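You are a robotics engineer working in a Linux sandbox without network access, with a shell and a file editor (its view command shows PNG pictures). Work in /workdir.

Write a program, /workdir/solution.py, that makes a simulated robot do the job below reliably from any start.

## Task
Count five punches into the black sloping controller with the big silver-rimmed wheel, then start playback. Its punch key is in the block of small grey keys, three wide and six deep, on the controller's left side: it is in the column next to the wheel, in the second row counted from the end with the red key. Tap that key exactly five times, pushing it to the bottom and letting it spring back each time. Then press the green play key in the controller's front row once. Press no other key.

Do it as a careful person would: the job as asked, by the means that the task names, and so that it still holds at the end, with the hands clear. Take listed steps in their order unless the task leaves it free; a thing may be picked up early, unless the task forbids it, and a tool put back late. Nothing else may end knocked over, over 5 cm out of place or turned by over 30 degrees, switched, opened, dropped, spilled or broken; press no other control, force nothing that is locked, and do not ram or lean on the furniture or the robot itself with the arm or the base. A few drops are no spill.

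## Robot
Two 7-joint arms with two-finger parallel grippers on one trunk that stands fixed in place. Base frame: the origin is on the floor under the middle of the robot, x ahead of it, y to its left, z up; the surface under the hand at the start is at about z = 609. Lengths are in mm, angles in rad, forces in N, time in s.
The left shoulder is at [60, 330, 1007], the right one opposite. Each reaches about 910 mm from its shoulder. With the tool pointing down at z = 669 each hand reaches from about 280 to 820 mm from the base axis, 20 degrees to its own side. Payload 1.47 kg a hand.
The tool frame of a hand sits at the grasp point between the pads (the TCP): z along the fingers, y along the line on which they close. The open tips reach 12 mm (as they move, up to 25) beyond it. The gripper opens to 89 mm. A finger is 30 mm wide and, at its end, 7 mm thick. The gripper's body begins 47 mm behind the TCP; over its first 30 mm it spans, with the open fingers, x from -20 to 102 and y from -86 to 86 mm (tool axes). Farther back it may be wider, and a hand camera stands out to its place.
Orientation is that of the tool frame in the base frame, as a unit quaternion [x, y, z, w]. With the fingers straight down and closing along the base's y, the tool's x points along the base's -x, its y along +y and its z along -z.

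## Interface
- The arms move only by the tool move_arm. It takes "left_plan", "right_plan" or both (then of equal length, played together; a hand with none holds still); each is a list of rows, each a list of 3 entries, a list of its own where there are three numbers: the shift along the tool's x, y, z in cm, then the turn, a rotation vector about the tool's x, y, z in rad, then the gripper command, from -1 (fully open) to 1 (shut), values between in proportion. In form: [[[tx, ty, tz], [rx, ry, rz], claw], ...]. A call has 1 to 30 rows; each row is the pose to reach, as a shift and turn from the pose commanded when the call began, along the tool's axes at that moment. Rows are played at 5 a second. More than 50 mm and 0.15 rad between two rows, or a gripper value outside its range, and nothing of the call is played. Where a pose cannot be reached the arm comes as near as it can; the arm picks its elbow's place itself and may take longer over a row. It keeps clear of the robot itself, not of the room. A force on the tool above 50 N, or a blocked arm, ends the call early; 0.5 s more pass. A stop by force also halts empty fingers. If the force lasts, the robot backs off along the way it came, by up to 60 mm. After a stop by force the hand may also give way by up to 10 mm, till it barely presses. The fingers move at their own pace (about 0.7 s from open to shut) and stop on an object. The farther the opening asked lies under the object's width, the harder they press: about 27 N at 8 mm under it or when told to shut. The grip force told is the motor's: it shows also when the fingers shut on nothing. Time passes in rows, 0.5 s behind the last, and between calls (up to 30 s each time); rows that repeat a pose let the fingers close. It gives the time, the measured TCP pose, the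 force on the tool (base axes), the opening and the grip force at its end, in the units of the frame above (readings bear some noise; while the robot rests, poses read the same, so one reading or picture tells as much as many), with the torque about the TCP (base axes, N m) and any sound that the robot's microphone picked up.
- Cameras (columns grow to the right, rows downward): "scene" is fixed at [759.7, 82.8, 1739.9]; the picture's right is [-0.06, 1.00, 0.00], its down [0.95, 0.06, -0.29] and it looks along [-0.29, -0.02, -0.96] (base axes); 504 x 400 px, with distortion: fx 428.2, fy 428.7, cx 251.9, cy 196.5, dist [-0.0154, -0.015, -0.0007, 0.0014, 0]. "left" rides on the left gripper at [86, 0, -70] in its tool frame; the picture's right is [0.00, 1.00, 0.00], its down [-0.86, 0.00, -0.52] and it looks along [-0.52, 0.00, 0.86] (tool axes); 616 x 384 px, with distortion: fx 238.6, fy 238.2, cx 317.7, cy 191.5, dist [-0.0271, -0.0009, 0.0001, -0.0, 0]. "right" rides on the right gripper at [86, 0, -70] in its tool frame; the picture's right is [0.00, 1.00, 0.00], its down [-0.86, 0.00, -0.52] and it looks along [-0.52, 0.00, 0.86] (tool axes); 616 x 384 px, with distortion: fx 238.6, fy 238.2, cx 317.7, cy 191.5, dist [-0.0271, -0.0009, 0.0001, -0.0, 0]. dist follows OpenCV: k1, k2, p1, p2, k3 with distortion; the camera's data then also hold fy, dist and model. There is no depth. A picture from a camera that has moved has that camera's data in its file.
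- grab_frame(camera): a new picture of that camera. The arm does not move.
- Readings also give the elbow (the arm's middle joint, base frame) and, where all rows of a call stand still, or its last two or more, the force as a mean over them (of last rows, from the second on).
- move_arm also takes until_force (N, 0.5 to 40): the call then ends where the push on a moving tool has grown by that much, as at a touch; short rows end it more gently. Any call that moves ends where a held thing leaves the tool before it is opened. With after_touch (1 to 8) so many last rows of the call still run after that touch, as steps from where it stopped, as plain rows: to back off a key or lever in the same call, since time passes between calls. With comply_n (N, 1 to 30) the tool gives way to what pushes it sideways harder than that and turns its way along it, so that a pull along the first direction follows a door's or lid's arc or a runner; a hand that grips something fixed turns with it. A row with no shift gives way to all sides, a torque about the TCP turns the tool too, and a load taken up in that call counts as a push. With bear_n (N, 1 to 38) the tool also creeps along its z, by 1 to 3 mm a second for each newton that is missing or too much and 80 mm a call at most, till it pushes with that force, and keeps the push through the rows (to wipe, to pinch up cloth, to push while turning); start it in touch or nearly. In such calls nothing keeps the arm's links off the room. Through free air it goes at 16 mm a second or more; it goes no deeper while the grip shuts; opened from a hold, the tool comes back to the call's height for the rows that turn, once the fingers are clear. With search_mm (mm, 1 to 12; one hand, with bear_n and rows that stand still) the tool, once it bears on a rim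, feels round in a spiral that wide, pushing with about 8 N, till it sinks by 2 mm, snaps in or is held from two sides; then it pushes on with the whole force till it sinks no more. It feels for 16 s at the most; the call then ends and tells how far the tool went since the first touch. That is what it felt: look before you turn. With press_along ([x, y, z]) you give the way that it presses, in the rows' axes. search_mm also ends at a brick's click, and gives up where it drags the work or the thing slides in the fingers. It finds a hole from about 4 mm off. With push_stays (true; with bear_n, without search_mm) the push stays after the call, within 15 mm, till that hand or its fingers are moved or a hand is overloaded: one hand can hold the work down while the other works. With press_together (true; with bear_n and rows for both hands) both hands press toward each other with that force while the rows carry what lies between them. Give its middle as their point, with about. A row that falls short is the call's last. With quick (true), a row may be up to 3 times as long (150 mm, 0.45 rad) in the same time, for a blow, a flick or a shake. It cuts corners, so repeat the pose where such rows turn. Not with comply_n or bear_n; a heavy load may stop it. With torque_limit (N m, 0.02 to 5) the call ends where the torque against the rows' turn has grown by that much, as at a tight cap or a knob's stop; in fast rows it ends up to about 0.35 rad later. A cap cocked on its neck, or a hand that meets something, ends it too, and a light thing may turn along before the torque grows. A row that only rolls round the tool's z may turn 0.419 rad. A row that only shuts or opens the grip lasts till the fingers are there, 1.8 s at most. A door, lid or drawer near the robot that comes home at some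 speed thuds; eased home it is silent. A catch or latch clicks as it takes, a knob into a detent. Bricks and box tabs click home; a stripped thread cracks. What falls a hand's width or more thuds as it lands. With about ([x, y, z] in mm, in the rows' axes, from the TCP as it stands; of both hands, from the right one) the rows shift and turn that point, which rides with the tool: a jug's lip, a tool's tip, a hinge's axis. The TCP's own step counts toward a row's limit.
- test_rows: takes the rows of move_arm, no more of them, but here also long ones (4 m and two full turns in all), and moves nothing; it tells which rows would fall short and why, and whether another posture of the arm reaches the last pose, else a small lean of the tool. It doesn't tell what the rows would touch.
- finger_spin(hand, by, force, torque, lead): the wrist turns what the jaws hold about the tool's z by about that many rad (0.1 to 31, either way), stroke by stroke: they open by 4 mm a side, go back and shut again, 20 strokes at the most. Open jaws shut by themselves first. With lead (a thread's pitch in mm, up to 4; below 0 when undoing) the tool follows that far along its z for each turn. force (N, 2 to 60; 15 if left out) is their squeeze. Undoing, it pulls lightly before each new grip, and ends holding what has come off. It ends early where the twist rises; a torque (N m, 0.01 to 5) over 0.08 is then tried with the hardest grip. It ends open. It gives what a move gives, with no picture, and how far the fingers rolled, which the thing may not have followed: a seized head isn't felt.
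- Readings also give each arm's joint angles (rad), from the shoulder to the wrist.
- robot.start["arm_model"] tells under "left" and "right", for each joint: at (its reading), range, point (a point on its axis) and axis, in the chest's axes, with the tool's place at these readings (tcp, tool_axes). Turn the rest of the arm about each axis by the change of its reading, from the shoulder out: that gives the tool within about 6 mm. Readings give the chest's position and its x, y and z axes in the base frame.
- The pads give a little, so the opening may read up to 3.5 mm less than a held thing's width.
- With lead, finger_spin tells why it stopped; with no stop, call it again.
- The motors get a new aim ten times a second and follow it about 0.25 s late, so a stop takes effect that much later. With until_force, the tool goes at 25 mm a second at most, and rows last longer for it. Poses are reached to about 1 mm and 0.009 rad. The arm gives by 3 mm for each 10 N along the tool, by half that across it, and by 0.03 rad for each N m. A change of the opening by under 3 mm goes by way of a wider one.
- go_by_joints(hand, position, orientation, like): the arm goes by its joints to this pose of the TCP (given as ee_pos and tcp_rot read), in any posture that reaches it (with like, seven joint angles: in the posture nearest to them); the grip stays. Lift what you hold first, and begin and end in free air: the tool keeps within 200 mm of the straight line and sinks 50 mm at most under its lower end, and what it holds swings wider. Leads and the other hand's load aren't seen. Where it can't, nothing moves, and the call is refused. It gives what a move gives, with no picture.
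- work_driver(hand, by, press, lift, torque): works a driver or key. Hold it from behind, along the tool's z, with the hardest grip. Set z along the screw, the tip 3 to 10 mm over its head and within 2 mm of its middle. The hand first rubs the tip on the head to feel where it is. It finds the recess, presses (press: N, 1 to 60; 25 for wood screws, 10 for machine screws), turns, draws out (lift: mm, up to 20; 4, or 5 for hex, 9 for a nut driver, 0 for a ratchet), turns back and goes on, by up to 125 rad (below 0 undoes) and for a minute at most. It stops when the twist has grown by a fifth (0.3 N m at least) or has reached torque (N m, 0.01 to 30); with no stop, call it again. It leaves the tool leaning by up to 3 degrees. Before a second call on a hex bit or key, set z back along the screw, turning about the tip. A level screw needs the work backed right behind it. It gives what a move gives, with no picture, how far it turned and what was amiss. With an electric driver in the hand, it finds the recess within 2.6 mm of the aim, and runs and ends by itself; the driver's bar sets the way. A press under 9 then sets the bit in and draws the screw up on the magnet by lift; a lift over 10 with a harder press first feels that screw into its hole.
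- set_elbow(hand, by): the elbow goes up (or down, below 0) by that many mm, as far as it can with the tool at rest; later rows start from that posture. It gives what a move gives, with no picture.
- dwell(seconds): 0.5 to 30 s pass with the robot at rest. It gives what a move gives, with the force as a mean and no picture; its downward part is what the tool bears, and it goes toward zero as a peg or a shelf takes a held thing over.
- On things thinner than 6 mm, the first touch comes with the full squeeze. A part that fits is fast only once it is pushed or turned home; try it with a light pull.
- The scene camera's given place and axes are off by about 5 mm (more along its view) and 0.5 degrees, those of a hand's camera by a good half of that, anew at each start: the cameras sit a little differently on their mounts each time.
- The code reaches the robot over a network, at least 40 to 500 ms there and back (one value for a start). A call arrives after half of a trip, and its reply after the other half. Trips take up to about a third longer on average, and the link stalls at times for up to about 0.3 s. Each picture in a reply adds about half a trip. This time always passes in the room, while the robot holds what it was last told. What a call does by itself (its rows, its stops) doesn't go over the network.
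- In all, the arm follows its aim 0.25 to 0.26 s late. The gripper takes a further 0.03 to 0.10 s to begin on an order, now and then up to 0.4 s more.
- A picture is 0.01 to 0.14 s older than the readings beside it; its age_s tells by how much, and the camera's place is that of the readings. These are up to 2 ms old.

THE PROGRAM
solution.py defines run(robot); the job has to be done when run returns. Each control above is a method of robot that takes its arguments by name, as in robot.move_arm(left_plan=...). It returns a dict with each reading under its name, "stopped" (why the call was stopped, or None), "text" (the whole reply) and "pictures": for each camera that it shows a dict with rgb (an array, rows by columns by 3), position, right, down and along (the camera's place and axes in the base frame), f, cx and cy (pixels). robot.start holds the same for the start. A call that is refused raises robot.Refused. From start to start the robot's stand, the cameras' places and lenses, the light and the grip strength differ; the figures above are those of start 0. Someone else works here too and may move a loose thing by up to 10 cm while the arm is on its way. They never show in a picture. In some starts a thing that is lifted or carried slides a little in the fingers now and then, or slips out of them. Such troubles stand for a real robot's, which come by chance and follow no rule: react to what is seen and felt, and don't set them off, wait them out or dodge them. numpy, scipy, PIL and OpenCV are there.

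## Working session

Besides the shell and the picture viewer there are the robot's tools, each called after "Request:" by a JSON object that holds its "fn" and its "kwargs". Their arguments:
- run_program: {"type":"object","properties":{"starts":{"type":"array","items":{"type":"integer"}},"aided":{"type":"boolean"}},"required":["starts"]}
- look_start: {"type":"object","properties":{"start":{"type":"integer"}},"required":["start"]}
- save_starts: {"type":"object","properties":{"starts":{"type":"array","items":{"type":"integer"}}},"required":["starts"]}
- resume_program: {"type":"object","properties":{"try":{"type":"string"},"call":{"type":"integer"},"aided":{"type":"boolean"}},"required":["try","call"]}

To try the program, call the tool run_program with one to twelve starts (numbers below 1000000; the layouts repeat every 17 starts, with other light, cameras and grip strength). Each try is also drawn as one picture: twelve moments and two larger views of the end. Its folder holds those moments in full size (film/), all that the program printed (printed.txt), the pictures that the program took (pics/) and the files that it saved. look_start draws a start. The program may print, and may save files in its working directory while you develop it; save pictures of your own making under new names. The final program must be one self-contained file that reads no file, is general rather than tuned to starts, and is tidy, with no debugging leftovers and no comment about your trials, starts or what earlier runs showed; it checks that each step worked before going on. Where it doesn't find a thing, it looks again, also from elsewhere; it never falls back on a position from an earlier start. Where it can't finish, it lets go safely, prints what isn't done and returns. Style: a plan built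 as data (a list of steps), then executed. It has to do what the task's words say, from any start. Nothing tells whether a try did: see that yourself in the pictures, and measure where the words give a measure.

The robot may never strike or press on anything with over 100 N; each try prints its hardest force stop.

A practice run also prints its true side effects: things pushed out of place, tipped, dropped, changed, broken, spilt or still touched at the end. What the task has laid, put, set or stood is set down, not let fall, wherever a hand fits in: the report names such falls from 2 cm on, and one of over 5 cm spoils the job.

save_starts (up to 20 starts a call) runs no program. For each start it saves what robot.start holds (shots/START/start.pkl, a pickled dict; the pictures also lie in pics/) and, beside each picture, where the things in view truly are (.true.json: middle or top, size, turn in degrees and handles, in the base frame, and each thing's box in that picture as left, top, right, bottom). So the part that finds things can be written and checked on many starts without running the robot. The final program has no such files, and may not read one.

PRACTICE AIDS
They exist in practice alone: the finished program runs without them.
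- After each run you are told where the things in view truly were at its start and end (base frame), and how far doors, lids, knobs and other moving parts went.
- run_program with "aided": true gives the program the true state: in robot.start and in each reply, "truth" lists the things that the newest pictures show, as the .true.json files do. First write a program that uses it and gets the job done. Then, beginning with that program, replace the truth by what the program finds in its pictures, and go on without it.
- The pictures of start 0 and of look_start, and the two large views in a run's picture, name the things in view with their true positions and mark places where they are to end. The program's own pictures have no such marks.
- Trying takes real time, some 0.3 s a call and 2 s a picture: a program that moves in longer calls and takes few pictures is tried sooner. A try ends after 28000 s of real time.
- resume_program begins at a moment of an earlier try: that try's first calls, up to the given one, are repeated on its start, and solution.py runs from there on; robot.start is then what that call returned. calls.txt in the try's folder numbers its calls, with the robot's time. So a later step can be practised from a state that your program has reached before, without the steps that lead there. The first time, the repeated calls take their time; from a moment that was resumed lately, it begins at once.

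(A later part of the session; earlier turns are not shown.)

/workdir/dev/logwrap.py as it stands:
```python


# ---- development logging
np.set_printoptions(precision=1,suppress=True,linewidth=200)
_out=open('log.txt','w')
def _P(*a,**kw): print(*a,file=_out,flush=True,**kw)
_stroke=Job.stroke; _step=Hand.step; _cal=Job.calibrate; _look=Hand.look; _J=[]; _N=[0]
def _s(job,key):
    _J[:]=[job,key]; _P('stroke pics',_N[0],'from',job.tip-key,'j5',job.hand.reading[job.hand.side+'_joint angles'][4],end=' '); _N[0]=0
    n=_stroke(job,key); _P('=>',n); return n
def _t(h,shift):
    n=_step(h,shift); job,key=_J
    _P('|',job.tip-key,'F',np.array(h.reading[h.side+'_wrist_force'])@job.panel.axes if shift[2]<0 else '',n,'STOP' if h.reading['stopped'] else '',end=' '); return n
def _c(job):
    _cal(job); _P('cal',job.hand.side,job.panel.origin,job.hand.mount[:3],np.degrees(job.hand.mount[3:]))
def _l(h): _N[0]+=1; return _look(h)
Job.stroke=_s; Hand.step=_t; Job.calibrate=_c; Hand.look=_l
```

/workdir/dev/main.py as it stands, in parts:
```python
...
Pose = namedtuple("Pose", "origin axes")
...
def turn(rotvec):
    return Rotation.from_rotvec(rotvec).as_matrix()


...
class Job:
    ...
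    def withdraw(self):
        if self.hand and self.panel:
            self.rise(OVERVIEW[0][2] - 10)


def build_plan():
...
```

Request:
{"fn": "run_program", "kwargs": {"starts": [0,1,4,5,6,8], "aided": true}}

```text
start 0: the program ran to its end; ended at 591 s after 543 calls; force stops 0; side effects: none; picture: runs/034_start0/film.png
truly, at the start (base frame, mm): play key middle [781.0, -9.0, 847.0], slid to -0.0 (shut 0.0, open 2.0); space key middle [670.0, -230.0, 789.0], slid to -0.0 (shut 0.0, open 2.0); alt key middle [671.0, -159.0, 789.0], slid to -0.0 (shut 0.0, open 2.0); meta key middle [671.0, -133.0, 789.0], slid to -0.0 (shut 0.0, open 2.0); alt key middle [669.0, -300.0, 789.0], slid to -0.0 (shut 0.0, open 2.0); letter b key middle [690.0, -221.0, 791.0], slid to -0.0 (shut 0.0, open 2.0); letter v key middle [690.0, -203.0, 791.0], slid to -0.0 (shut 0.0, open 2.0); letter n key middle [690.0, -240.0, 791.0], slid to -0.0 (shut 0.0, open 2.0); letter c key middle [690.0, -184.0, 791.0], slid to -0.0 (shut 0.0, open 2.0); letter m key middle [689.0, -259.0, 791.0], slid to -0.0 (shut 0.0, open 2.0); ctrl key middle [671.0, -107.0, 789.0], slid to -0.0 (shut 0.0, open 2.0); menu key middle [669.0, -326.0, 789.0], slid to -0.0 (shut 0.0, open 2.0); letter x key middle [690.0, -165.0, 791.0], slid to -0.0 (shut 0.0, open 2.0); comma key middle [689.0, -278.0, 791.0], slid to -0.0 (shut 0.0, open 2.0); letter z key middle [691.0, -146.0, 791.0], slid to -0.0 (shut 0.0, open 2.0); full stop key middle [689.0, -297.0, 791.0], slid to -0.0 (shut 0.0, open 2.0)
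truly, at the end (base frame, mm): punch key middle [829.0, 25.0, 861.0], slid to -0.0 (shut 0.0, open 2.0); play key middle [796.0, -9.0, 847.0], slid to -0.0 (shut 0.0, open 2.0); stop key middle [789.0, 16.0, 847.0], slid to -0.0 (shut 0.0, open 2.0); rewind key middle [802.0, -33.0, 847.0], slid to -0.0 (shut 0.0, open 2.0); controller shift key middle [814.0, 21.0, 856.0], slid to -0.0 (shut 0.0, open 2.0); jog wheel middle [850.0, -22.0, 870.0], turned to -0.0 degrees (shut 0.0, open 360.0); replace key middle [810.0, 37.0, 856.0], slid to -0.0 (shut 0.0, open 2.0); record key middle [783.0, 41.0, 847.0], slid to -0.0 (shut 0.0, open 2.0); forward key middle [809.0, -58.0, 847.0], slid to -0.0 (shut 0.0, open 2.0); nudge key middle [825.0, 41.0, 861.0], slid to -0.0 (shut 0.0, open 2.0); drop key middle [806.0, 52.0, 856.0], slid to -0.0 (shut 0.0, open 2.0); touch key middle [843.0, 29.0, 867.0], slid to -0.0 (shut 0.0, open 2.0); trim key middle [821.0, 56.0, 861.0], slid to -0.0 (shut 0.0, open 2.0); write key middle [839.0, 44.0, 867.0], slid to -0.0 (shut 0.0, open 2.0); solo key middle [858.0, 33.0, 872.0], slid to -0.0 (shut 0.0, open 2.0); read key middle [835.0, 60.0, 867.0], slid to -0.0 (shut 0.0, open 2.0)
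truly, parts that move: play key slides from 0 (shut) to 2 (open) mm: -0 at the start, -0 to 1.5 on the way, -0 at the end; space key slides from 0 (shut) to 2 (open) mm: -0 at the start, -0 to -0 on the way, -0 at the end; alt key slides from 0 (shut) to 2 (open) mm: -0 at the start, -0 to -0 on the way, -0 at the end; meta key slides from 0 (shut) to 2 (open) mm: -0 at the start, -0 to -0 on the way, -0 at the end; letter b key slides from 0 (shut) to 2 (open) mm: -0 at the start, -0 to -0 on the way, -0 at the end; letter v key slides from 0 (shut) to 2 (open) mm: -0 at the start, -0 to -0 on the way, -0 at the end; letter n key slides from 0 (shut) to 2 (open) mm: -0 at the start, -0 to -0 on the way, -0 at the end; letter c key slides from 0 (shut) to 2 (open) mm: -0 at the start, -0 to -0 on the way, -0 at the end
punch [] play []

start 1: the program ran to its end; ended at 420 s after 494 calls; force stops 0; side effects: none; picture: runs/034_start1/film.png
truly, at the start (base frame, mm): play key middle [731.0, -9.0, 847.0], slid to -0.0 (shut 0.0, open 2.0); alt key middle [621.0, -159.0, 789.0], slid to -0.0 (shut 0.0, open 2.0); meta key middle [621.0, -133.0, 789.0], slid to -0.0 (shut 0.0, open 2.0); ctrl key middle [621.0, -107.0, 789.0], slid to -0.0 (shut 0.0, open 2.0); space key middle [620.0, -230.0, 789.0], slid to -0.0 (shut 0.0, open 2.0); letter x key middle [640.0, -165.0, 791.0], slid to -0.0 (shut 0.0, open 2.0); letter z key middle [641.0, -146.0, 791.0], slid to -0.0 (shut 0.0, open 2.0); letter c key middle [640.0, -184.0, 791.0], slid to -0.0 (shut 0.0, open 2.0); shift key middle [641.0, -115.0, 791.0], slid to -0.0 (shut 0.0, open 2.0); letter v key middle [640.0, -203.0, 791.0], slid to -0.0 (shut 0.0, open 2.0); letter b key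 middle [640.0, -221.0, 791.0], slid to -0.0 (shut 0.0, open 2.0); letter s key middle [659.0, -156.0, 793.0], slid to -0.0 (shut 0.0, open 2.0); letter n key middle [640.0, -240.0, 791.0], slid to -0.0 (shut 0.0, open 2.0); letter d key middle [658.0, -175.0, 793.0], slid to -0.0 (shut 0.0, open 2.0); letter a key middle [659.0, -137.0, 793.0], slid to -0.0 (shut 0.0, open 2.0); letter f key middle [658.0, -193.0, 793.0], slid to -0.0 (shut 0.0, open 2.0)
truly, at the end (base frame, mm): punch key middle [778.0, 24.0, 861.0], slid to -0.0 (shut 0.0, open 2.0); play key middle [745.0, -10.0, 847.0], slid to -0.0 (shut 0.0, open 2.0); rewind key middle [752.0, -34.0, 847.0], slid to -0.0 (shut 0.0, open 2.0); stop key middle [739.0, 15.0, 847.0], slid to -0.0 (shut 0.0, open 2.0); controller shift key middle [763.0, 20.0, 856.0], slid to -0.0 (shut 0.0, open 2.0); jog wheel middle [800.0, -22.0, 870.0], turned to -0.0 degrees (shut 0.0, open 360.0); replace key middle [759.0, 36.0, 856.0], slid to -0.0 (shut 0.0, open 2.0); forward key middle [759.0, -59.0, 847.0], slid to -0.0 (shut 0.0, open 2.0); record key middle [732.0, 39.0, 847.0], slid to -0.0 (shut 0.0, open 2.0); nudge key middle [774.0, 40.0, 861.0], slid to -0.0 (shut 0.0, open 2.0); touch key middle [793.0, 28.0, 867.0], slid to -0.0 (shut 0.0, open 2.0); drop key middle [755.0, 51.0, 856.0], slid to -0.0 (shut 0.0, open 2.0); write key middle [788.0, 44.0, 867.0], slid to -0.0 (shut 0.0, open 2.0); trim key middle [769.0, 55.0, 861.0], slid to -0.0 (shut 0.0, open 2.0); solo key middle [807.0, 32.0, 872.0], slid to -0.0 (shut 0.0, open 2.0); read key middle [784.0, 59.0, 867.0], slid to -0.0 (shut 0.0, open 2.0)
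truly, parts that move: play key slides from 0 (shut) to 2 (open) mm: -0 at the start, -0 to 1.5 on the way, -0 at the end; alt key slides from 0 (shut) to 2 (open) mm: -0 at the start, -0 to -0 on the way, -0 at the end; meta key slides from 0 (shut) to 2 (open) mm: -0 at the start, -0 to -0 on the way, -0 at the end; ctrl key slides from 0 (shut) to 2 (open) mm: -0 at the start, -0 to -0 on the way, -0 at the end; space key slides from 0 (shut) to 2 (open) mm: -0 at the start, -0 to -0 on the way, -0 at the end; letter x key slides from 0 (shut) to 2 (open) mm: -0 at the start, -0 to -0 on the way, -0 at the end; letter z key slides from 0 (shut) to 2 (open) mm: -0 at the start, -0 to -0 on the way, -0 at the end; letter c key slides from 0 (shut) to 2 (open) mm: -0 at the start, -0 to -0 on the way, -0 at the end
punch [] play []

start 4: the program ran to its end; ended at 462 s after 505 calls; force stops 0; side effects: none; picture: runs/034_start4/film.png
truly, at the start (base frame, mm): punch key middle [764.0, 25.0, 861.0], slid to -0.0 (shut 0.0, open 2.0); play key middle [731.0, -9.0, 847.0], slid to -0.0 (shut 0.0, open 2.0); alt key middle [621.0, -159.0, 789.0], slid to -0.0 (shut 0.0, open 2.0); meta key middle [621.0, -133.0, 789.0], slid to -0.0 (shut 0.0, open 2.0); ctrl key middle [621.0, -107.0, 789.0], slid to -0.0 (shut 0.0, open 2.0); trackpad middle [635.0, 199.0, 784.0], turned -87.0 degrees; space key middle [620.0, -230.0, 789.0], slid to -0.0 (shut 0.0, open 2.0); letter z key middle [641.0, -146.0, 791.0], slid to -0.0 (shut 0.0, open 2.0); letter x key middle [640.0, -165.0, 791.0], slid to -0.0 (shut 0.0, open 2.0); shift key middle [641.0, -115.0, 791.0], slid to -0.0 (shut 0.0, open 2.0); letter c key middle [640.0, -184.0, 791.0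], slid to -0.0 (shut 0.0, open 2.0); letter v key middle [640.0, -203.0, 791.0], slid to -0.0 (shut 0.0, open 2.0); letter b key middle [640.0, -221.0, 791.0], slid to -0.0 (shut 0.0, open 2.0); letter n key middle [640.0, -240.0, 791.0], slid to -0.0 (shut 0.0, open 2.0); letter s key middle [659.0, -156.0, 793.0], slid to -0.0 (shut 0.0, open 2.0); letter a key middle [659.0, -137.0, 793.0], slid to -0.0 (shut 0.0, open 2.0)
truly, at the end (base frame, mm): punch key middle [776.0, 25.0, 861.0], slid to -0.0 (shut 0.0, open 2.0); play key middle [743.0, -9.0, 847.0], slid to -0.0 (shut 0.0, open 2.0); stop key middle [736.0, 16.0, 847.0], slid to -0.0 (shut 0.0, open 2.0); rewind key middle [750.0, -33.0, 847.0], slid to -0.0 (shut 0.0, open 2.0); controller shift key middle [761.0, 21.0, 856.0], slid to -0.0 (shut 0.0, open 2.0); jog wheel middle [798.0, -22.0, 870.0], turned to -0.0 degrees (shut 0.0, open 360.0); replace key middle [757.0, 36.0, 856.0], slid to -0.0 (shut 0.0, open 2.0); record key middle [730.0, 40.0, 847.0], slid to -0.0 (shut 0.0, open 2.0); forward key middle [756.0, -58.0, 847.0], slid to -0.0 (shut 0.0, open 2.0); nudge key middle [772.0, 40.0, 861.0], slid to -0.0 (shut 0.0, open 2.0); drop key middle [753.0, 52.0, 856.0], slid to -0.0 (shut 0.0, open 2.0); touch key middle [791.0, 29.0, 867.0], slid to -0.0 (shut 0.0, open 2.0); trim key middle [768.0, 56.0, 861.0], slid to -0.0 (shut 0.0, open 2.0); write key middle [786.0, 44.0, 867.0], slid to -0.0 (shut 0.0, open 2.0); solo key middle [805.0, 33.0, 872.0], slid to -0.0 (shut 0.0, open 2.0); read key middle [782.0, 60.0, 867.0], slid to -0.0 (shut 0.0, open 2.0)
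truly, parts that move: punch key slides from 0 (shut) to 2 (open) mm: -0 at the start, -0 to 1.5 on the way, -0 at the end; play key slides from 0 (shut) to 2 (open) mm: -0 at the start, -0 to 1.5 on the way, -0 at the end; alt key slides from 0 (shut) to 2 (open) mm: -0 at the start, -0 to -0 on the way, -0 at the end; meta key slides from 0 (shut) to 2 (open) mm: -0 at the start, -0 to -0 on the way, -0 at the end; ctrl key slides from 0 (shut) to 2 (open) mm: -0 at the start, -0 to -0 on the way, -0 at the end; space key slides from 0 (shut) to 2 (open) mm: -0 at the start, -0 to -0 on the way, -0 at the end; letter z key slides from 0 (shut) to 2 (open) mm: -0 at the start, -0 to -0 on the way, -0 at the end; letter x key slides from 0 (shut) to 2 (open) mm: -0 at the start, -0 to -0 on the way, -0 at the end
punch [] play []

start 5: the program ran to its end; ended at 527 s after 532 calls; force stops 0; side effects: none; picture: runs/034_start5/film.png
truly, at the start (base frame, mm): play key middle [731.0, -59.0, 847.0], slid to -0.0 (shut 0.0, open 2.0); alt key middle [620.0, -209.0, 789.0], slid to -0.0 (shut 0.0, open 2.0); space key middle [620.0, -280.0, 789.0], slid to -0.0 (shut 0.0, open 2.0); meta key middle [621.0, -183.0, 789.0], slid to -0.0 (shut 0.0, open 2.0); ctrl key middle [621.0, -157.0, 789.0], slid to -0.0 (shut 0.0, open 2.0); letter c key middle [640.0, -234.0, 791.0], slid to -0.0 (shut 0.0, open 2.0); letter v key middle [640.0, -253.0, 791.0], slid to -0.0 (shut 0.0, open 2.0); letter x key middle [640.0, -215.0, 791.0], slid to -0.0 (shut 0.0, open 2.0); letter b key middle [640.0, -271.0, 791.0], slid to -0.0 (shut 0.0, open 2.0); letter z key middle [641.0, -196.0, 791.0], slid to -0.0 (shut 0.0, open 2.0); letter n key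 middle [640.0, -290.0, 791.0], slid to -0.0 (shut 0.0, open 2.0); alt key middle [619.0, -350.0, 789.0], slid to -0.0 (shut 0.0, open 2.0); letter m key middle [639.0, -309.0, 791.0], slid to -0.0 (shut 0.0, open 2.0); shift key middle [641.0, -165.0, 791.0], slid to -0.0 (shut 0.0, open 2.0); comma key middle [639.0, -328.0, 791.0], slid to -0.0 (shut 0.0, open 2.0); letter f key middle [658.0, -243.0, 793.0], slid to -0.0 (shut 0.0, open 2.0)
truly, at the end (base frame, mm): punch key middle [772.0, -25.0, 861.0], slid to -0.0 (shut 0.0, open 2.0); play key middle [740.0, -59.0, 847.0], slid to -0.0 (shut 0.0, open 2.0); rewind key middle [747.0, -84.0, 847.0], slid to -0.0 (shut 0.0, open 2.0); stop key middle [733.0, -35.0, 847.0], slid to -0.0 (shut 0.0, open 2.0); controller shift key middle [758.0, -29.0, 856.0], slid to -0.0 (shut 0.0, open 2.0); jog wheel middle [795.0, -72.0, 870.0], turned to -0.0 degrees (shut 0.0, open 360.0); replace key middle [754.0, -14.0, 856.0], slid to -0.0 (shut 0.0, open 2.0); forward key middle [754.0, -108.0, 847.0], slid to -0.0 (shut 0.0, open 2.0); record key middle [726.0, -10.0, 847.0], slid to -0.0 (shut 0.0, open 2.0); nudge key middle [768.0, -10.0, 861.0], slid to -0.0 (shut 0.0, open 2.0); touch key middle [787.0, -21.0, 867.0], slid to -0.0 (shut 0.0, open 2.0); drop key middle [749.0, 2.0, 856.0], slid to -0.0 (shut 0.0, open 2.0); write key middle [783.0, -6.0, 867.0], slid to -0.0 (shut 0.0, open 2.0); trim key middle [764.0, 6.0, 861.0], slid to -0.0 (shut 0.0, open 2.0); solo key middle [802.0, -17.0, 872.0], slid to -0.0 (shut 0.0, open 2.0); read key middle [778.0, 10.0, 867.0], slid to -0.0 (shut 0.0, open 2.0)
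truly, parts that move: play key slides from 0 (shut) to 2 (open) mm: -0 at the start, -0 to 1.5 on the way, -0 at the end; alt key slides from 0 (shut) to 2 (open) mm: -0 at the start, -0 to -0 on the way, -0 at the end; space key slides from 0 (shut) to 2 (open) mm: -0 at the start, -0 to -0 on the way, -0 at the end; meta key slides from 0 (shut) to 2 (open) mm: -0 at the start, -0 to -0 on the way, -0 at the end; ctrl key slides from 0 (shut) to 2 (open) mm: -0 at the start, -0 to -0 on the way, -0 at the end; letter c key slides from 0 (shut) to 2 (open) mm: -0 at the start, -0 to -0 on the way, -0 at the end; letter v key slides from 0 (shut) to 2 (open) mm: -0 at the start, -0 to -0 on the way, -0 at the end; letter x key slides from 0 (shut) to 2 (open) mm: -0 at the start, -0 to -0 on the way, -0 at the end
punch [] play []

start 6: the program ran to its end; ended at 624 s after 545 calls; force stops 0; side effects: none; picture: runs/034_start6/film.png
truly, at the start (base frame, mm): punch key middle [813.0, 26.0, 861.0], slid to -0.0 (shut 0.0, open 2.0); play key middle [781.0, -9.0, 847.0], slid to -0.0 (shut 0.0, open 2.0); alt key middle [671.0, -159.0, 789.0], slid to -0.0 (shut 0.0, open 2.0); meta key middle [671.0, -133.0, 789.0], slid to -0.0 (shut 0.0, open 2.0); ctrl key middle [671.0, -107.0, 789.0], slid to -0.0 (shut 0.0, open 2.0); space key middle [670.0, -229.0, 789.0], slid to -0.0 (shut 0.0, open 2.0)
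truly, at the end (base frame, mm): punch key middle [825.0, 25.0, 861.0], slid to -0.0 (shut 0.0, open 2.0); play key middle [792.0, -9.0, 847.0], slid to -0.0 (shut 0.0, open 2.0); rewind key middle [799.0, -34.0, 847.0], slid to -0.0 (shut 0.0, open 2.0); stop key middle [785.0, 16.0, 847.0], slid to -0.0 (shut 0.0, open 2.0); controller shift key middle [810.0, 21.0, 856.0], slid to -0.0 (shut 0.0, open 2.0); jog wheel middle [847.0, -22.0, 870.0], turned to -0.0 degrees (shut 0.0, open 360.0); replace key middle [806.0, 36.0, 856.0], slid to -0.0 (shut 0.0, open 2.0); forward key middle [806.0, -58.0, 847.0], slid to -0.0 (shut 0.0, open 2.0); record key middle [778.0, 40.0, 847.0], slid to -0.0 (shut 0.0, open 2.0); nudge key middle [820.0, 40.0, 861.0], slid to -0.0 (shut 0.0, open 2.0); touch key middle [839.0, 29.0, 867.0], slid to -0.0 (shut 0.0, open 2.0); drop key middle [802.0, 52.0, 856.0], slid to -0.0 (shut 0.0, open 2.0); write key middle [835.0, 45.0, 867.0], slid to -0.0 (shut 0.0, open 2.0); trim key middle [816.0, 56.0, 861.0], slid to -0.0 (shut 0.0, open 2.0); solo key middle [854.0, 33.0, 872.0], slid to -0.0 (shut 0.0, open 2.0); read key middle [831.0, 60.0, 867.0], slid to -0.0 (shut 0.0, open 2.0)
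truly, parts that move: punch key slides from 0 (shut) to 2 (open) mm: -0 at the start, -0 to 1.5 on the way, -0 at the end; play key slides from 0 (shut) to 2 (open) mm: -0 at the start, -0 to 1.5 on the way, -0 at the end; alt key slides from 0 (shut) to 2 (open) mm: -0 at the start, -0 to -0 on the way, -0 at the end; meta key slides from 0 (shut) to 2 (open) mm: -0 at the start, -0 to -0 on the way, -0 at the end; ctrl key slides from 0 (shut) to 2 (open) mm: -0 at the start, -0 to -0 on the way, -0 at the end; space key slides from 0 (shut) to 2 (open) mm: -0 at the start, -0 to -0 on the way, -0 at the end; menu key slides from 0 (shut) to 2 (open) mm: -0 at the start, -0 to -0 on the way, -0 at the end; previous key slides from 0 (shut) to 2 (open) mm: -0 at the start, -0 to -0 on the way, -0 at the end
punch [] play []

start 8: the program ran to its end; ended at 692 s after 549 calls; force stops 0; side effects: none; picture: runs/034_start8/film.png
truly, at the start (base frame, mm): play key middle [731.0, -59.0, 847.0], slid to -0.0 (shut 0.0, open 2.0); alt key middle [620.0, -209.0, 789.0], slid to -0.0 (shut 0.0, open 2.0); meta key middle [621.0, -183.0, 789.0], slid to -0.0 (shut 0.0, open 2.0); ctrl key middle [621.0, -157.0, 789.0], slid to -0.0 (shut 0.0, open 2.0); space key middle [620.0, -280.0, 789.0], slid to -0.0 (shut 0.0, open 2.0); letter z key middle [641.0, -196.0, 791.0], slid to -0.0 (shut 0.0, open 2.0); letter x key middle [640.0, -215.0, 791.0], slid to -0.0 (shut 0.0, open 2.0); letter c key middle [640.0, -234.0, 791.0], slid to -0.0 (shut 0.0, open 2.0); shift key middle [641.0, -165.0, 791.0], slid to -0.0 (shut 0.0, open 2.0); letter v key middle [640.0, -253.0, 791.0], slid to -0.0 (shut 0.0, open 2.0); letter b key middle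 [640.0, -271.0, 791.0], slid to -0.0 (shut 0.0, open 2.0); letter n key middle [640.0, -290.0, 791.0], slid to -0.0 (shut 0.0, open 2.0); letter s key middle [659.0, -206.0, 793.0], slid to -0.0 (shut 0.0, open 2.0); letter a key middle [659.0, -187.0, 793.0], slid to -0.0 (shut 0.0, open 2.0); letter d key middle [658.0, -225.0, 793.0], slid to -0.0 (shut 0.0, open 2.0); letter f key middle [658.0, -243.0, 793.0], slid to -0.0 (shut 0.0, open 2.0)
truly, at the end (base frame, mm): punch key middle [778.0, -26.0, 861.0], slid to -0.0 (shut 0.0, open 2.0); play key middle [746.0, -59.0, 847.0], slid to -0.0 (shut 0.0, open 2.0); stop key middle [739.0, -35.0, 847.0], slid to -0.0 (shut 0.0, open 2.0); rewind key middle [752.0, -84.0, 847.0], slid to -0.0 (shut 0.0, open 2.0); controller shift key middle [764.0, -30.0, 856.0], slid to -0.0 (shut 0.0, open 2.0); jog wheel middle [800.0, -72.0, 870.0], turned to -0.0 degrees (shut 0.0, open 360.0); replace key middle [759.0, -14.0, 856.0], slid to -0.0 (shut 0.0, open 2.0); record key middle [732.0, -10.0, 847.0], slid to -0.0 (shut 0.0, open 2.0); forward key middle [759.0, -109.0, 847.0], slid to -0.0 (shut 0.0, open 2.0); nudge key middle [774.0, -10.0, 861.0], slid to -0.0 (shut 0.0, open 2.0); touch key middle [793.0, -22.0, 867.0], slid to -0.0 (shut 0.0, open 2.0); drop key middle [755.0, 1.0, 856.0], slid to -0.0 (shut 0.0, open 2.0); write key middle [789.0, -6.0, 867.0], slid to -0.0 (shut 0.0, open 2.0); trim key middle [770.0, 5.0, 861.0], slid to -0.0 (shut 0.0, open 2.0); solo key middle [807.0, -18.0, 872.0], slid to -0.0 (shut 0.0, open 2.0); read key middle [784.0, 9.0, 867.0], slid to -0.0 (shut 0.0, open 2.0)
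truly, parts that move: play key slides from 0 (shut) to 2 (open) mm: -0 at the start, -0 to 1.5 on the way, -0 at the end; alt key slides from 0 (shut) to 2 (open) mm: -0 at the start, -0 to -0 on the way, -0 at the end; meta key slides from 0 (shut) to 2 (open) mm: -0 at the start, -0 to -0 on the way, -0 at the end; ctrl key slides from 0 (shut) to 2 (open) mm: -0 at the start, -0 to -0 on the way, -0 at the end; space key slides from 0 (shut) to 2 (open) mm: -0 at the start, -0 to -0 on the way, -0 at the end; letter z key slides from 0 (shut) to 2 (open) mm: -0 at the start, -0 to -0 on the way, -0 at the end; letter x key slides from 0 (shut) to 2 (open) mm: -0 at the start, -0 to -0 on the way, -0 at the end; letter c key slides from 0 (shut) to 2 (open) mm: -0 at the start, -0 to -0 on the way, -0 at the end
punch [] play []
```

```bash
cd /workdir; cat > dev/an22.py <<'EOF'
import re,glob,sys,numpy as np
np.set_printoptions(precision=2,suppress=True,linewidth=200)
for d in sorted(glob.glob('runs/%s_*'%sys.argv[1])):
    rows=[];multi=0
    for l in open(d+'/log.txt'):
        if not l.startswith('stroke'): print('  ',l.strip()); continue
        v=[np.array(x.split(),float) for x in re.findall(r'\[([^\]]*)\]',l)]
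        if len(v)!=4: multi+=1; print(l.strip()); continue
        rows.append(np.r_[int(l.split()[2]),np.concatenate(v)])
    r=np.array(rows); p=r[:60]; q=r[60:]
    print(d,len(r),'multi',multi,'pics',r[:,0].mean().round(1),r[1:,0].max())
    print('  punch bottom min',p[:,4:7].min(0),'max',p[:,4:7].max(0),'Fn',p[:,9].min(),p[:,9].max())
    if len(q): print('  play bottom min',q[:,4:7].min(0),'max',q[:,4:7].max(0),'Fn',q[:,9].min(),q[:,9].max())
EOF
python dev/an22.py 034
```

```text
   cal left [812.6  25.4 862.4] [-2.5  2.5  3.2] [-0.3  0.  -0.2]
runs/034_start0 75 multi 0 pics 3.1 6.0
  punch bottom min [-1.3 -1.4 -2.6] max [ 2.3  1.9 -1.8] Fn 1.2 6.0
  play bottom min [-0.6 -0.7 -2.2] max [ 1.4  1.7 -1.4] Fn 2.3 5.9
   cal left [762.9  26.4 862.1] [-2.1 -1.5 -2.5] [-0.2  0.  -0.4]
runs/034_start1 75 multi 0 pics 2.8 5.0
  punch bottom min [-1.  -0.3 -1.8] max [ 1.8  1.7 -1. ] Fn 3.0 7.3
  play bottom min [-0.2  0.3 -1.4] max [ 1.8  1.6 -0.8] Fn 4.2 7.1
   cal left [762.9  25.9 862.3] [ 2.3 -0.4 -0.4] [-0.3  0.  -0.3]
runs/034_start4 75 multi 0 pics 2.8 5.0
  punch bottom min [-1.1 -1.1 -2.6] max [ 2.1  2.  -1.7] Fn 2.7 6.7
  play bottom min [-1.3 -0.8 -2.2] max [ 1.2  1.7 -1.6] Fn 3.4 5.8
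   cal left [763.  -24.  862.1] [ 0.8 -1.4 -2.3] [-0.3  0.1  0.2]
runs/034_start5 75 multi 0 pics 3.0 5.0
  punch bottom min [-1.  -0.8 -2.2] max [ 1.6  1.6 -1.4] Fn 2.7 6.7
  play bottom min [-0.3 -0.3 -1.7] max [ 1.6  1.3 -1.3] Fn 4.2 7.4
   cal left [812.8  25.4 862.2] [-0.   2.4  1. ] [-0.1 -0.   0.1]
runs/034_start6 75 multi 0 pics 3.1 7.0
  punch bottom min [-1.3 -1.2 -2.5] max [ 2.2  1.8 -1.5] Fn 2.4 5.8
  play bottom min [-0.5 -0.7 -2.1] max [ 0.9  1.7 -1.3] Fn 3.0 6.3
   cal left [762.8 -23.9 861.9] [-2.3 -0.6  1.4] [ 0.1 -0.  -0.3]
runs/034_start8 75 multi 0 pics 3.1 6.0
  punch bottom min [-0.8 -1.4 -1.7] max [ 1.6  2.4 -0.8] Fn 2.3 6.9
  play bottom min [-0.4 -1.1 -1.4] max [ 1.7  1.5 -0.6] Fn 3.7 6.5
```

```bash
cd /workdir; python - <<'EOF'
import re,numpy as np,glob
for d in sorted(glob.glob('runs/034_*')):
  for l in open(d+'/log.txt'):
    if not l.startswith('stroke'): continue
    v=[np.array(x.split(),float) for x in re.findall(r'\[([^\]]*)\]',l)]
    if v[2][2]<2.6: print(d,l.strip())
EOF
cat > dev/exp23.py <<'EOF'

# ---- practice: corrupt the belief, as if the controller had been moved
import random
def run(robot):
    seed=int(abs(robot.start['left_ee_pos'][0]*1000+robot.start['left_ee_pos'][2]*10))%100000
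    rng=np.random.default_rng(seed)
    job=Job(robot); plan=build_plan()
    def corrupt(dmax,amax):
        a=rng.uniform(0,2*np.pi); d=rng.uniform(0.6,1)*dmax; t=np.radians(rng.uniform(-amax,amax))
        job.panel=Pose(job.panel.origin+d*np.array([np.cos(a),np.sin(a),0]),turn([0,0,t])@job.panel.axes)
        _P('corrupt',d,np.degrees(a),np.degrees(t))
    for n,step in enumerate(plan):
        _P('step',step.what)
        try: step.action(job,*step.arguments)
        except (Failure,robot.Refused) as e:
            print('FAILED',step.what,e); job.withdraw(); return
        if n==0: corrupt(100,25)
        if n==2: corrupt(100,20)
        if n==4: corrupt(30,10)
        if n==7: corrupt(100,20)
    print('ok',job.punches)
EOF
cat dev/main.py dev/logwrap.py dev/exp23.py > solution.py
```

```text
runs/034_start0 stroke pics 3 from [0.3 0.2 4. ] j5 -0.003 | [ 1.   0.9 -2.4] F [0.8 0.7 1.2] 1  | [ 4.8  5.2 14.4] F  0  => 1
runs/034_start0 stroke pics 4 from [-0.2  0.3  3.4] j5 -0.017 | [ 0.   0.9 -2.2] F [ 1.3 -0.5  2.3] 1  | [ 3.4  5.5 15.1] F  0  => 1
runs/034_start0 stroke pics 4 from [ 0.2 -0.5  3.5] j5 -0.045 | [ 0.7  0.3 -1.7] F [-0.9 -0.6  2.3] 1  | [ 3.3  4.7 14.2] F  0  => 1
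runs/034_start6 stroke pics 2 from [ 0.2 -0.   4.5] j5 -0.093 | [ 0.4  0.1 -1.9] F [-1.2  0.1  2.5] 1  | [ 5.6  5.2 14.9] F  0  => 1
runs/034_start6 stroke pics 6 from [-0.1 -0.5  4. ] j5 -0.094 | [-0.5 -0.7 -1.5] F [ 1.5 -0.2  2.4] 1  | [ 2.7  4.9 15.2] F  0  => 1
runs/034_start8 stroke pics 2 from [ 0.5 -0.2  3.6] j5 0.063 | [ 1.6 -0.1 -0.8] F [-2.  -1.   2.4] 1  | [ 5.4  5.  14.9] F  0  => 1
runs/034_start8 stroke pics 3 from [-0.5  0.7  4.3] j5 0.063 | [ 0.1  1.2 -1.5] F [-0.5 -0.8  2.3] 1  | [ 2.9  4.1 15.9] F  0  => 1
```

Request:
{"fn": "run_program", "kwargs": {"starts": [9,10,11,12], "aided": true}}

```text
start 9: the program ran to its end; ended at 81 s after 61 calls; force stops 0; side effects: none; picture: runs/035_start9/film.png
truly, at the start (base frame, mm): play key middle [781.0, -9.0, 847.0], slid to -0.0 (shut 0.0, open 2.0)
truly, at the end (base frame, mm): punch key middle [814.0, 26.0, 861.0], slid to -0.0 (shut 0.0, open 2.0); play key middle [782.0, -9.0, 847.0], slid to -0.0 (shut 0.0, open 2.0); jog wheel middle [837.0, -21.0, 870.0], turned to -0.0 degrees (shut 0.0, open 360.0); rewind key middle [789.0, -33.0, 847.0], slid to -0.0 (shut 0.0, open 2.0); track fader middle [874.0, -71.0, 877.0], slid to 76.8 (shut 0.0, open 96.0); controller shift key middle [799.0, 21.0, 856.0], slid to -0.0 (shut 0.0, open 2.0); controller up key middle [880.0, -24.0, 879.0], slid to -0.0 (shut 0.0, open 2.0); stop key middle [775.0, 16.0, 847.0], slid to -0.0 (shut 0.0, open 2.0); scrub key middle [885.0, -38.0, 879.0], slid to -0.0 (shut 0.0, open 2.0); controller down key middle [876.0, -10.0, 879.0], slid to -0.0 (shut 0.0, open 2.0); touch key middle [829.0, 30.0, 867.0], slid to -0.0 (shut 0.0, open 2.0); bank on key middle [872.0, 5.0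, 879.0], slid to -0.0 (shut 0.0, open 2.0); replace key middle [795.0, 37.0, 856.0], slid to -0.0 (shut 0.0, open 2.0); later key middle [892.0, -21.0, 883.0], slid to -0.0 (shut 0.0, open 2.0); zoom key middle [896.0, -35.0, 883.0], slid to -0.0 (shut 0.0, open 2.0); solo key middle [843.0, 34.0, 872.0], slid to -0.0 (shut 0.0, open 2.0)
truly, parts that move: play key slides from 0 (shut) to 2 (open) mm: -0 at the start, -0 to -0 on the way, -0 at the end; rewind key slides from 0 (shut) to 2 (open) mm: -0 at the start, -0 to -0 on the way, -0 at the end; stop key slides from 0 (shut) to 2 (open) mm: -0 at the start, -0 to -0 on the way, -0 at the end; forward key slides from 0 (shut) to 2 (open) mm: -0 at the start, -0 to -0 on the way, -0 at the end; record key slides from 0 (shut) to 2 (open) mm: -0 at the start, -0 to -0 on the way, -0 at the end; ctrl key slides from 0 (shut) to 2 (open) mm: -0 at the start, -0 to -0 on the way, -0 at the end; shift key slides from 0 (shut) to 2 (open) mm: -0 at the start, -0 to -0 on the way, -0 at the end; caps key slides from 0 (shut) to 2 (open) mm: -0 at the start, -0 to -0 on the way, -0 at the end
FAILED press the play key the left hand did not get there (out of reach)

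start 10: the program ran to its end; ended at 107 s after 99 calls; force stops 0; side effects: none; picture: runs/035_start10/film.png
truly, at the start (base frame, mm): punch key middle [764.0, 25.0, 861.0], slid to -0.0 (shut 0.0, open 2.0); play key middle [731.0, -9.0, 847.0], slid to -0.0 (shut 0.0, open 2.0); trackpad middle [635.0, 199.0, 784.0], turned -87.0 degrees; record key middle [717.0, 40.0, 847.0], slid to -0.0 (shut 0.0, open 2.0); drop key middle [740.0, 52.0, 856.0], slid to -0.0 (shut 0.0, open 2.0); stop key middle [724.0, 16.0, 847.0], slid to -0.0 (shut 0.0, open 2.0); meta key middle [621.0, -133.0, 789.0], slid to -0.0 (shut 0.0, open 2.0); replace key middle [745.0, 37.0, 856.0], slid to -0.0 (shut 0.0, open 2.0); alt key middle [621.0, -159.0, 789.0], slid to -0.0 (shut 0.0, open 2.0); trim key middle [755.0, 56.0, 861.0], slid to -0.0 (shut 0.0, open 2.0); ctrl key middle [621.0, -107.0, 789.0], slid to -0.0 (shut 0.0, open 2.0); nudge key middle [759.0, 41.0, 861.0], slid to -0.0 (shut 0.0, open 2.0); controller shift key middle [749.0, 21.0, 856.0], slid to -0.0 (shut 0.0, open 2.0); read key middle [769.0, 60.0, 867.0], slid to -0.0 (shut 0.0, open 2.0); c sharp two piano key middle [523.0, 141.0, 678.0], turned to -0.0 degrees (shut 0.0, open 3.0); space key middle [620.0, -230.0, 789.0], slid to -0.0 (shut 0.0, open 2.0)
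truly, at the end (base frame, mm): punch key middle [764.0, 26.0, 861.0], slid to -0.0 (shut 0.0, open 2.0); play key middle [732.0, -8.0, 847.0], slid to -0.0 (shut 0.0, open 2.0); stop key middle [725.0, 16.0, 847.0], slid to -0.0 (shut 0.0, open 2.0); rewind key middle [739.0, -33.0, 847.0], slid to -0.0 (shut 0.0, open 2.0); record key middle [718.0, 41.0, 847.0], slid to -0.0 (shut 0.0, open 2.0); controller shift key middle [750.0, 22.0, 856.0], slid to -0.0 (shut 0.0, open 2.0); forward key middle [746.0, -57.0, 847.0], slid to -0.0 (shut 0.0, open 2.0); replace key middle [745.0, 37.0, 856.0], slid to -0.0 (shut 0.0, open 2.0); drop key middle [741.0, 53.0, 856.0], slid to -0.0 (shut 0.0, open 2.0); jog wheel middle [787.0, -21.0, 870.0], turned to 0.0 degrees (shut 0.0, open 360.0); nudge key middle [760.0, 41.0, 861.0], slid to -0.0 (shut 0.0, open 2.0); trim key middle [755.0, 57.0, 861.0], slid to -0.0 (shut 0.0, open 2.0); touch key middle [779.0, 30.0, 867.0], slid to -0.0 (shut 0.0, open 2.0); write key middle [774.0, 45.0, 867.0], slid to -0.0 (shut 0.0, open 2.0); read key middle [770.0, 61.0, 867.0], slid to -0.0 (shut 0.0, open 2.0); solo key middle [793.0, 34.0, 872.0], slid to -0.0 (shut 0.0, open 2.0)
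truly, parts that move: punch key slides from 0 (shut) to 2 (open) mm: -0 at the start, -0 to 1.5 on the way, -0 at the end; play key slides from 0 (shut) to 2 (open) mm: -0 at the start, -0 to 1.5 on the way, -0 at the end; record key slides from 0 (shut) to 2 (open) mm: -0 at the start, -0 to -0 on the way, -0 at the end; drop key slides from 0 (shut) to 2 (open) mm: -0 at the start, -0 to -0 on the way, -0 at the end; stop key slides from 0 (shut) to 2 (open) mm: -0 at the start, -0 to -0 on the way, -0 at the end; meta key slides from 0 (shut) to 2 (open) mm: -0 at the start, -0 to -0 on the way, -0 at the end; replace key slides from 0 (shut) to 2 (open) mm: -0 at the start, -0 to -0 on the way, -0 at the end; alt key slides from 0 (shut) to 2 (open) mm: -0 at the start, -0 to -0 on the way, -0 at the end
ok 5

start 11: the program ran to its end; ended at 5 s after 3 calls; force stops 0; side effects: none; picture: runs/035_start11/film.png
truly, at the start (base frame, mm): punch key middle [763.0, -25.0, 861.0], slid to -0.0 (shut 0.0, open 2.0); play key middle [731.0, -59.0, 847.0], slid to -0.0 (shut 0.0, open 2.0); alt key middle [620.0, -209.0, 789.0], slid to -0.0 (shut 0.0, open 2.0); meta key middle [621.0, -183.0, 789.0], slid to -0.0 (shut 0.0, open 2.0); space key middle [620.0, -280.0, 789.0], slid to -0.0 (shut 0.0, open 2.0); ctrl key middle [621.0, -157.0, 789.0], slid to -0.0 (shut 0.0, open 2.0); letter x key middle [640.0, -215.0, 791.0], slid to -0.0 (shut 0.0, open 2.0); letter c key middle [640.0, -234.0, 791.0], slid to -0.0 (shut 0.0, open 2.0); letter z key middle [641.0, -196.0, 791.0], slid to -0.0 (shut 0.0, open 2.0); letter v key middle [640.0, -253.0, 791.0], slid to -0.0 (shut 0.0, open 2.0); letter b key middle [640.0, -271.0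, 791.0], slid to -0.0 (shut 0.0, open 2.0); shift key middle [641.0, -165.0, 791.0], slid to -0.0 (shut 0.0, open 2.0); letter n key middle [640.0, -290.0, 791.0], slid to -0.0 (shut 0.0, open 2.0); letter d key middle [658.0, -225.0, 793.0], slid to -0.0 (shut 0.0, open 2.0); letter m key middle [639.0, -309.0, 791.0], slid to -0.0 (shut 0.0, open 2.0); letter s key middle [659.0, -206.0, 793.0], slid to -0.0 (shut 0.0, open 2.0)
truly, at the end (base frame, mm): punch key middle [763.0, -25.0, 861.0], slid to -0.0 (shut 0.0, open 2.0); play key middle [731.0, -59.0, 847.0], slid to -0.0 (shut 0.0, open 2.0); alt key middle [619.0, -350.0, 789.0], slid to -0.0 (shut 0.0, open 2.0); space key middle [620.0, -280.0, 789.0], slid to -0.0 (shut 0.0, open 2.0); menu key middle [619.0, -376.0, 789.0], slid to -0.0 (shut 0.0, open 2.0); ctrl key middle [618.0, -402.0, 789.0], slid to -0.0 (shut 0.0, open 2.0); comma key middle [639.0, -328.0, 791.0], slid to -0.0 (shut 0.0, open 2.0); letter m key middle [639.0, -309.0, 791.0], slid to -0.0 (shut 0.0, open 2.0); full stop key middle [639.0, -347.0, 791.0], slid to -0.0 (shut 0.0, open 2.0); letter n key middle [640.0, -290.0, 791.0], slid to -0.0 (shut 0.0, open 2.0); slash key middle [639.0, -365.0, 791.0], slid to -0.0 (shut 0.0, open 2.0); letter b key middle [640.0, -271.0, 791.0], slid to -0.0 (shut 0.0, open 2.0); previous key middle [617.0, -433.0, 789.0], slid to -0.0 (shut 0.0, open 2.0); letter v key middle [640.0, -253.0, 791.0], slid to -0.0 (shut 0.0, open 2.0); alt key middle [620.0, -209.0, 789.0], slid to -0.0 (shut 0.0, open 2.0); shift key middle [638.0, -395.0, 791.0], slid to -0.0 (shut 0.0, open 2.0)
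truly, parts that move: punch key slides from 0 (shut) to 2 (open) mm: -0 at the start, -0 to -0 on the way, -0 at the end; play key slides from 0 (shut) to 2 (open) mm: -0 at the start, -0 to -0 on the way, -0 at the end; alt key slides from 0 (shut) to 2 (open) mm: -0 at the start, -0 to -0 on the way, -0 at the end; meta key slides from 0 (shut) to 2 (open) mm: -0 at the start, -0 to -0 on the way, -0 at the end; space key slides from 0 (shut) to 2 (open) mm: -0 at the start, -0 to -0 on the way, -0 at the end; ctrl key slides from 0 (shut) to 2 (open) mm: -0 at the start, -0 to -0 on the way, -0 at the end; letter x key slides from 0 (shut) to 2 (open) mm: -0 at the start, -0 to -0 on the way, -0 at the end; letter c key slides from 0 (shut) to 2 (open) mm: -0 at the start, -0 to -0 on the way, -0 at the end
FAILED calibrate its camera it found no way there; nothing moved

start 12: the program ran to its end; ended at 87 s after 65 calls; force stops 0; side effects: none; picture: runs/035_start12/film.png
truly, at the start (base frame, mm): punch key middle [814.0, 25.0, 861.0], slid to -0.0 (shut 0.0, open 2.0); play key middle [781.0, -9.0, 847.0], slid to -0.0 (shut 0.0, open 2.0); alt key middle [671.0, -159.0, 789.0], slid to -0.0 (shut 0.0, open 2.0); meta key middle [671.0, -133.0, 789.0], slid to -0.0 (shut 0.0, open 2.0); ctrl key middle [671.0, -107.0, 789.0], slid to -0.0 (shut 0.0, open 2.0); space key middle [670.0, -230.0, 789.0], slid to -0.0 (shut 0.0, open 2.0); letter x key middle [690.0, -165.0, 791.0], slid to -0.0 (shut 0.0, open 2.0); letter c key middle [690.0, -184.0, 791.0], slid to -0.0 (shut 0.0, open 2.0); letter z key middle [691.0, -146.0, 791.0], slid to -0.0 (shut 0.0, open 2.0); letter v key middle [690.0, -203.0, 791.0], slid to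 -0.0 (shut 0.0, open 2.0); shift key middle [691.0, -115.0, 791.0], slid to -0.0 (shut 0.0, open 2.0); letter b key middle [690.0, -221.0, 791.0], slid to -0.0 (shut 0.0, open 2.0); letter n key middle [690.0, -240.0, 791.0], slid to -0.0 (shut 0.0, open 2.0); trackpad middle [685.0, 199.0, 784.0], turned -87.0 degrees; letter m key middle [689.0, -259.0, 791.0], slid to -0.0 (shut 0.0, open 2.0); alt key middle [669.0, -300.0, 789.0], slid to -0.0 (shut 0.0, open 2.0)
truly, at the end (base frame, mm): punch key middle [814.0, 25.0, 861.0], slid to -0.0 (shut 0.0, open 2.0); play key middle [782.0, -9.0, 847.0], slid to -0.0 (shut 0.0, open 2.0); stop key middle [775.0, 16.0, 847.0], slid to -0.0 (shut 0.0, open 2.0); rewind key middle [789.0, -33.0, 847.0], slid to -0.0 (shut 0.0, open 2.0); record key middle [768.0, 40.0, 847.0], slid to -0.0 (shut 0.0, open 2.0); controller shift key middle [800.0, 21.0, 856.0], slid to -0.0 (shut 0.0, open 2.0); forward key middle [796.0, -58.0, 847.0], slid to -0.0 (shut 0.0, open 2.0); replace key middle [795.0, 37.0, 856.0], slid to -0.0 (shut 0.0, open 2.0); drop key middle [791.0, 52.0, 856.0], slid to -0.0 (shut 0.0, open 2.0); jog wheel middle [837.0, -21.0, 870.0], turned to -0.0 degrees (shut 0.0, open 360.0); nudge key middle [810.0, 41.0, 861.0], slid to -0.0 (shut 0.0, open 2.0); trim key middle [805.0, 56.0, 861.0], slid to -0.0 (shut 0.0, open 2.0); touch key middle [829.0, 30.0, 867.0], slid to -0.0 (shut 0.0, open 2.0); write key middle [824.0, 45.0, 867.0], slid to -0.0 (shut 0.0, open 2.0); read key middle [820.0, 60.0, 867.0], slid to -0.0 (shut 0.0, open 2.0); solo key middle [843.0, 34.0, 872.0], slid to -0.0 (shut 0.0, open 2.0)
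truly, parts that move: punch key slides from 0 (shut) to 2 (open) mm: -0 at the start, -0 to 1.5 on the way, -0 at the end; play key slides from 0 (shut) to 2 (open) mm: -0 at the start, -0 to 1.5 on the way, -0 at the end; alt key slides from 0 (shut) to 2 (open) mm: -0 at the start, -0 to -0 on the way, -0 at the end; meta key slides from 0 (shut) to 2 (open) mm: -0 at the start, -0 to -0 on the way, -0 at the end; ctrl key slides from 0 (shut) to 2 (open) mm: -0 at the start, -0 to -0 on the way, -0 at the end; space key slides from 0 (shut) to 2 (open) mm: -0 at the start, -0 to -0 on the way, -0 at the end; letter x key slides from 0 (shut) to 2 (open) mm: -0 at the start, -0 to -0 on the way, -0 at the end; letter c key slides from 0 (shut) to 2 (open) mm: -0 at the start, -0 to -0 on the way, -0 at the end
ok 5
```

```bash
cd /workdir; for s in 9 10 11 12; do echo == $s; cut -c1-120 runs/035_start$s/log.txt; done; tail -12 runs/035_start9/calls.txt; cat runs/035_start11/calls.txt
```

```text
== 9
step find the controller
corrupt 68.0560394366406 168.2987967916264 16.828377866838196
step choose a hand
step calibrate its camera
cal left [813.   25.4 862.2] [-0.9  1.3  1.8] [-0.1  0.  -0.4]
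corrupt 78.13937243165736 23.482357476706675 10.46654018096261
step count punch 1 of 5
stroke pics 11 from [-0.4  0.9  3.5] j5 -0.141 | [ 0.2  1.4 -1.6] F [-1.2 -1.4  4.2] 1  | [ 4.8  5.6 14.7] F  0  => 1
step count punch 2 of 5
stroke pics 2 from [-0.4  0.9  4.2] j5 -0.14 | [ 0.5  1.8 -1.6] F [-1.2 -2.4  4.8] 1  | [ 3.3  6.9 15.9] F  0  => 1
corrupt 18.663657697256408 160.29115454882947 7.895298588473035
step count punch 3 of 5
stroke pics 5 from [-0.4  0.1  4. ] j5 -0.145 | [ 0.7  0.9 -1.6] F [-1.  -0.5  4.8] 1  | [ 5.2  5.9 14.7] F  0  => 1
step count punch 4 of 5
stroke pics 3 from [-0.2 -0.4  3.9] j5 -0.138 | [ 0.8 -0.3 -1.8] F [-0.8 -0.8  3.8] 1  | [ 4.4  3.9 15.5] F  0  => 1
step count punch 5 of 5
stroke pics 2 from [0.5 0.  3.9] j5 -0.14 | [ 1.2  1.7 -1.6] F [-0.6  0.   3.2] 1  | [ 5.4  6.2 14.4] F  0  => 1
corrupt 67.28463183336204 317.18428959802327 11.09192592609158
step press the play key
== 10
step find the controller
corrupt 95.45011641328543 343.19078811524616 -1.3613779711960028
step choose a hand
step calibrate its camera
cal right [762.2  26.1 861.9] [ 0.6  0.4 -2.9] [-0.5  0.2 -0.3]
corrupt 84.09191979361071 74.42751856852195 -1.1853347542708192
step count punch 1 of 5
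stroke pics 10 from [ 0.9 -0.8  4.2] j5 -0.328 | [ 0.7  1.  -1.6] F [ 0.8 -1.9  3.6] 1  | [-0.3  8.9 15.8] F  0  => 1
step count punch 2 of 5
stroke pics 4 from [ 0.5 -0.1  3.5] j5 -0.319 | [ 1.2  0.4 -1.7] F [ 1.3 -2.   4.4] 1  | [ 1.5  7.4 13.2] F  0  => 1
corrupt 18.891939425456226 271.4994762187809 -7.193509132293783
step count punch 3 of 5
stroke pics 5 from [ 0.7 -0.3  4.3] j5 -0.382 | [ 1.5 -0.6 -1.8] F [ 0.9 -0.8  5. ] 1  | [ 1.1  6.7 13.9] F  0  => 1
step count punch 4 of 5
stroke pics 2 from [-0.7  0.   4. ] j5 -0.38 | [-1.1  0.2 -1.9] F [-0.  -2.1  4.2] 1  | [-1.2  8.  15.3] F  0  => 1
step count punch 5 of 5
stroke pics 4 from [0.1 0.2 4.3] j5 -0.379 | [ 0.6  0.3 -2.1] F [-0.1 -1.   5.1] 1  | [-2.   5.6 13.4] F  0  => 1
corrupt 61.75990726418759 110.45598458169621 -8.996992512840368
step press the play key
stroke pics 9 from [-0.4 -0.1  4.3] j5 -0.328 | [-1.9 -0.1 -1.6] F [ 1.  -2.3  6.1] 1  | [-4.1  7.  16.7] F  0  => 1
step draw back and check that it plays
== 11
step find the controller
corrupt 87.05018049312572 279.76766424820283 22.698744509295068
step choose a hand
step calibrate its camera
== 12
step find the controller
corrupt 94.43991282710044 61.502308138372925 13.870054367648201
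step choose a hand
step calibrate its camera
cal left [812.4  25.8 862.4] [-3.  -1.4  2.9] [-0.2  0.  -0.5]
corrupt 72.15036396825305 119.76299146243056 6.692063001851242
step count punch 1 of 5
stroke pics 11 from [0.7 0.  3.4] j5 -0.079 | [ 1.4 -0.3 -1.7] F [-1.5 -1.2  3.9] 1  | [ 4.4  4.1 15.2] F  0  => 1
step count punch 2 of 5
stroke pics 2 from [0.4 0.3 4.4] j5 -0.079 | [ 0.1  0.9 -1.8] F [-1.7 -0.7  4.5] 1  | [ 4.6  4.7 14.1] F  0  => 1
corrupt 22.47377898809804 260.9694658940873 -2.604492576981963
step count punch 3 of 5
stroke pics 3 from [-0.4 -0.2  4.4] j5 -0.077 | [ 1.1  0.  -1.5] F [-1.3 -0.1  3.5] 1  | [ 4.3  4.6 14.7] F  0  => 1
step count punch 4 of 5
stroke pics 2 from [-0.3 -0.3  4. ] j5 -0.075 | [ 1.   0.  -1.9] F [-1.4 -1.   4.3] 1  | [ 4.7  5.6 15.4] F  0  => 1
step count punch 5 of 5
stroke pics 2 from [-0.3 -0.2  3.6] j5 -0.077 | [ 0.9 -0.2 -1.9] F [-1.2 -1.9  3.5] 1  | [ 4.8  5.5 14.9] F  0  => 1
corrupt 78.08908838374509 273.07089137317905 -11.425979740159654
step press the play key
stroke pics 5 from [0.9 1.2 3.9] j5 -0.079 | [ 2.   1.  -1.5] F [-0.4 -1.1  3.8] 1  | [ 5.6  5.8 15.2] F  0  => 1
step draw back and check that it plays
50 69.0 s move_arm
51 69.2 s grab_frame
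52 70.9 s move_arm
53 71.1 s grab_frame
54 72.3 s move_arm
55 73.4 s move_arm
56 73.6 s grab_frame
57 75.8 s move_arm
58 77.3 s move_arm
59 78.3 s move_arm
60 79.2 s move_arm
61 80.6 s move_arm
1 3.0 s move_arm
2 4.6 s move_arm
```

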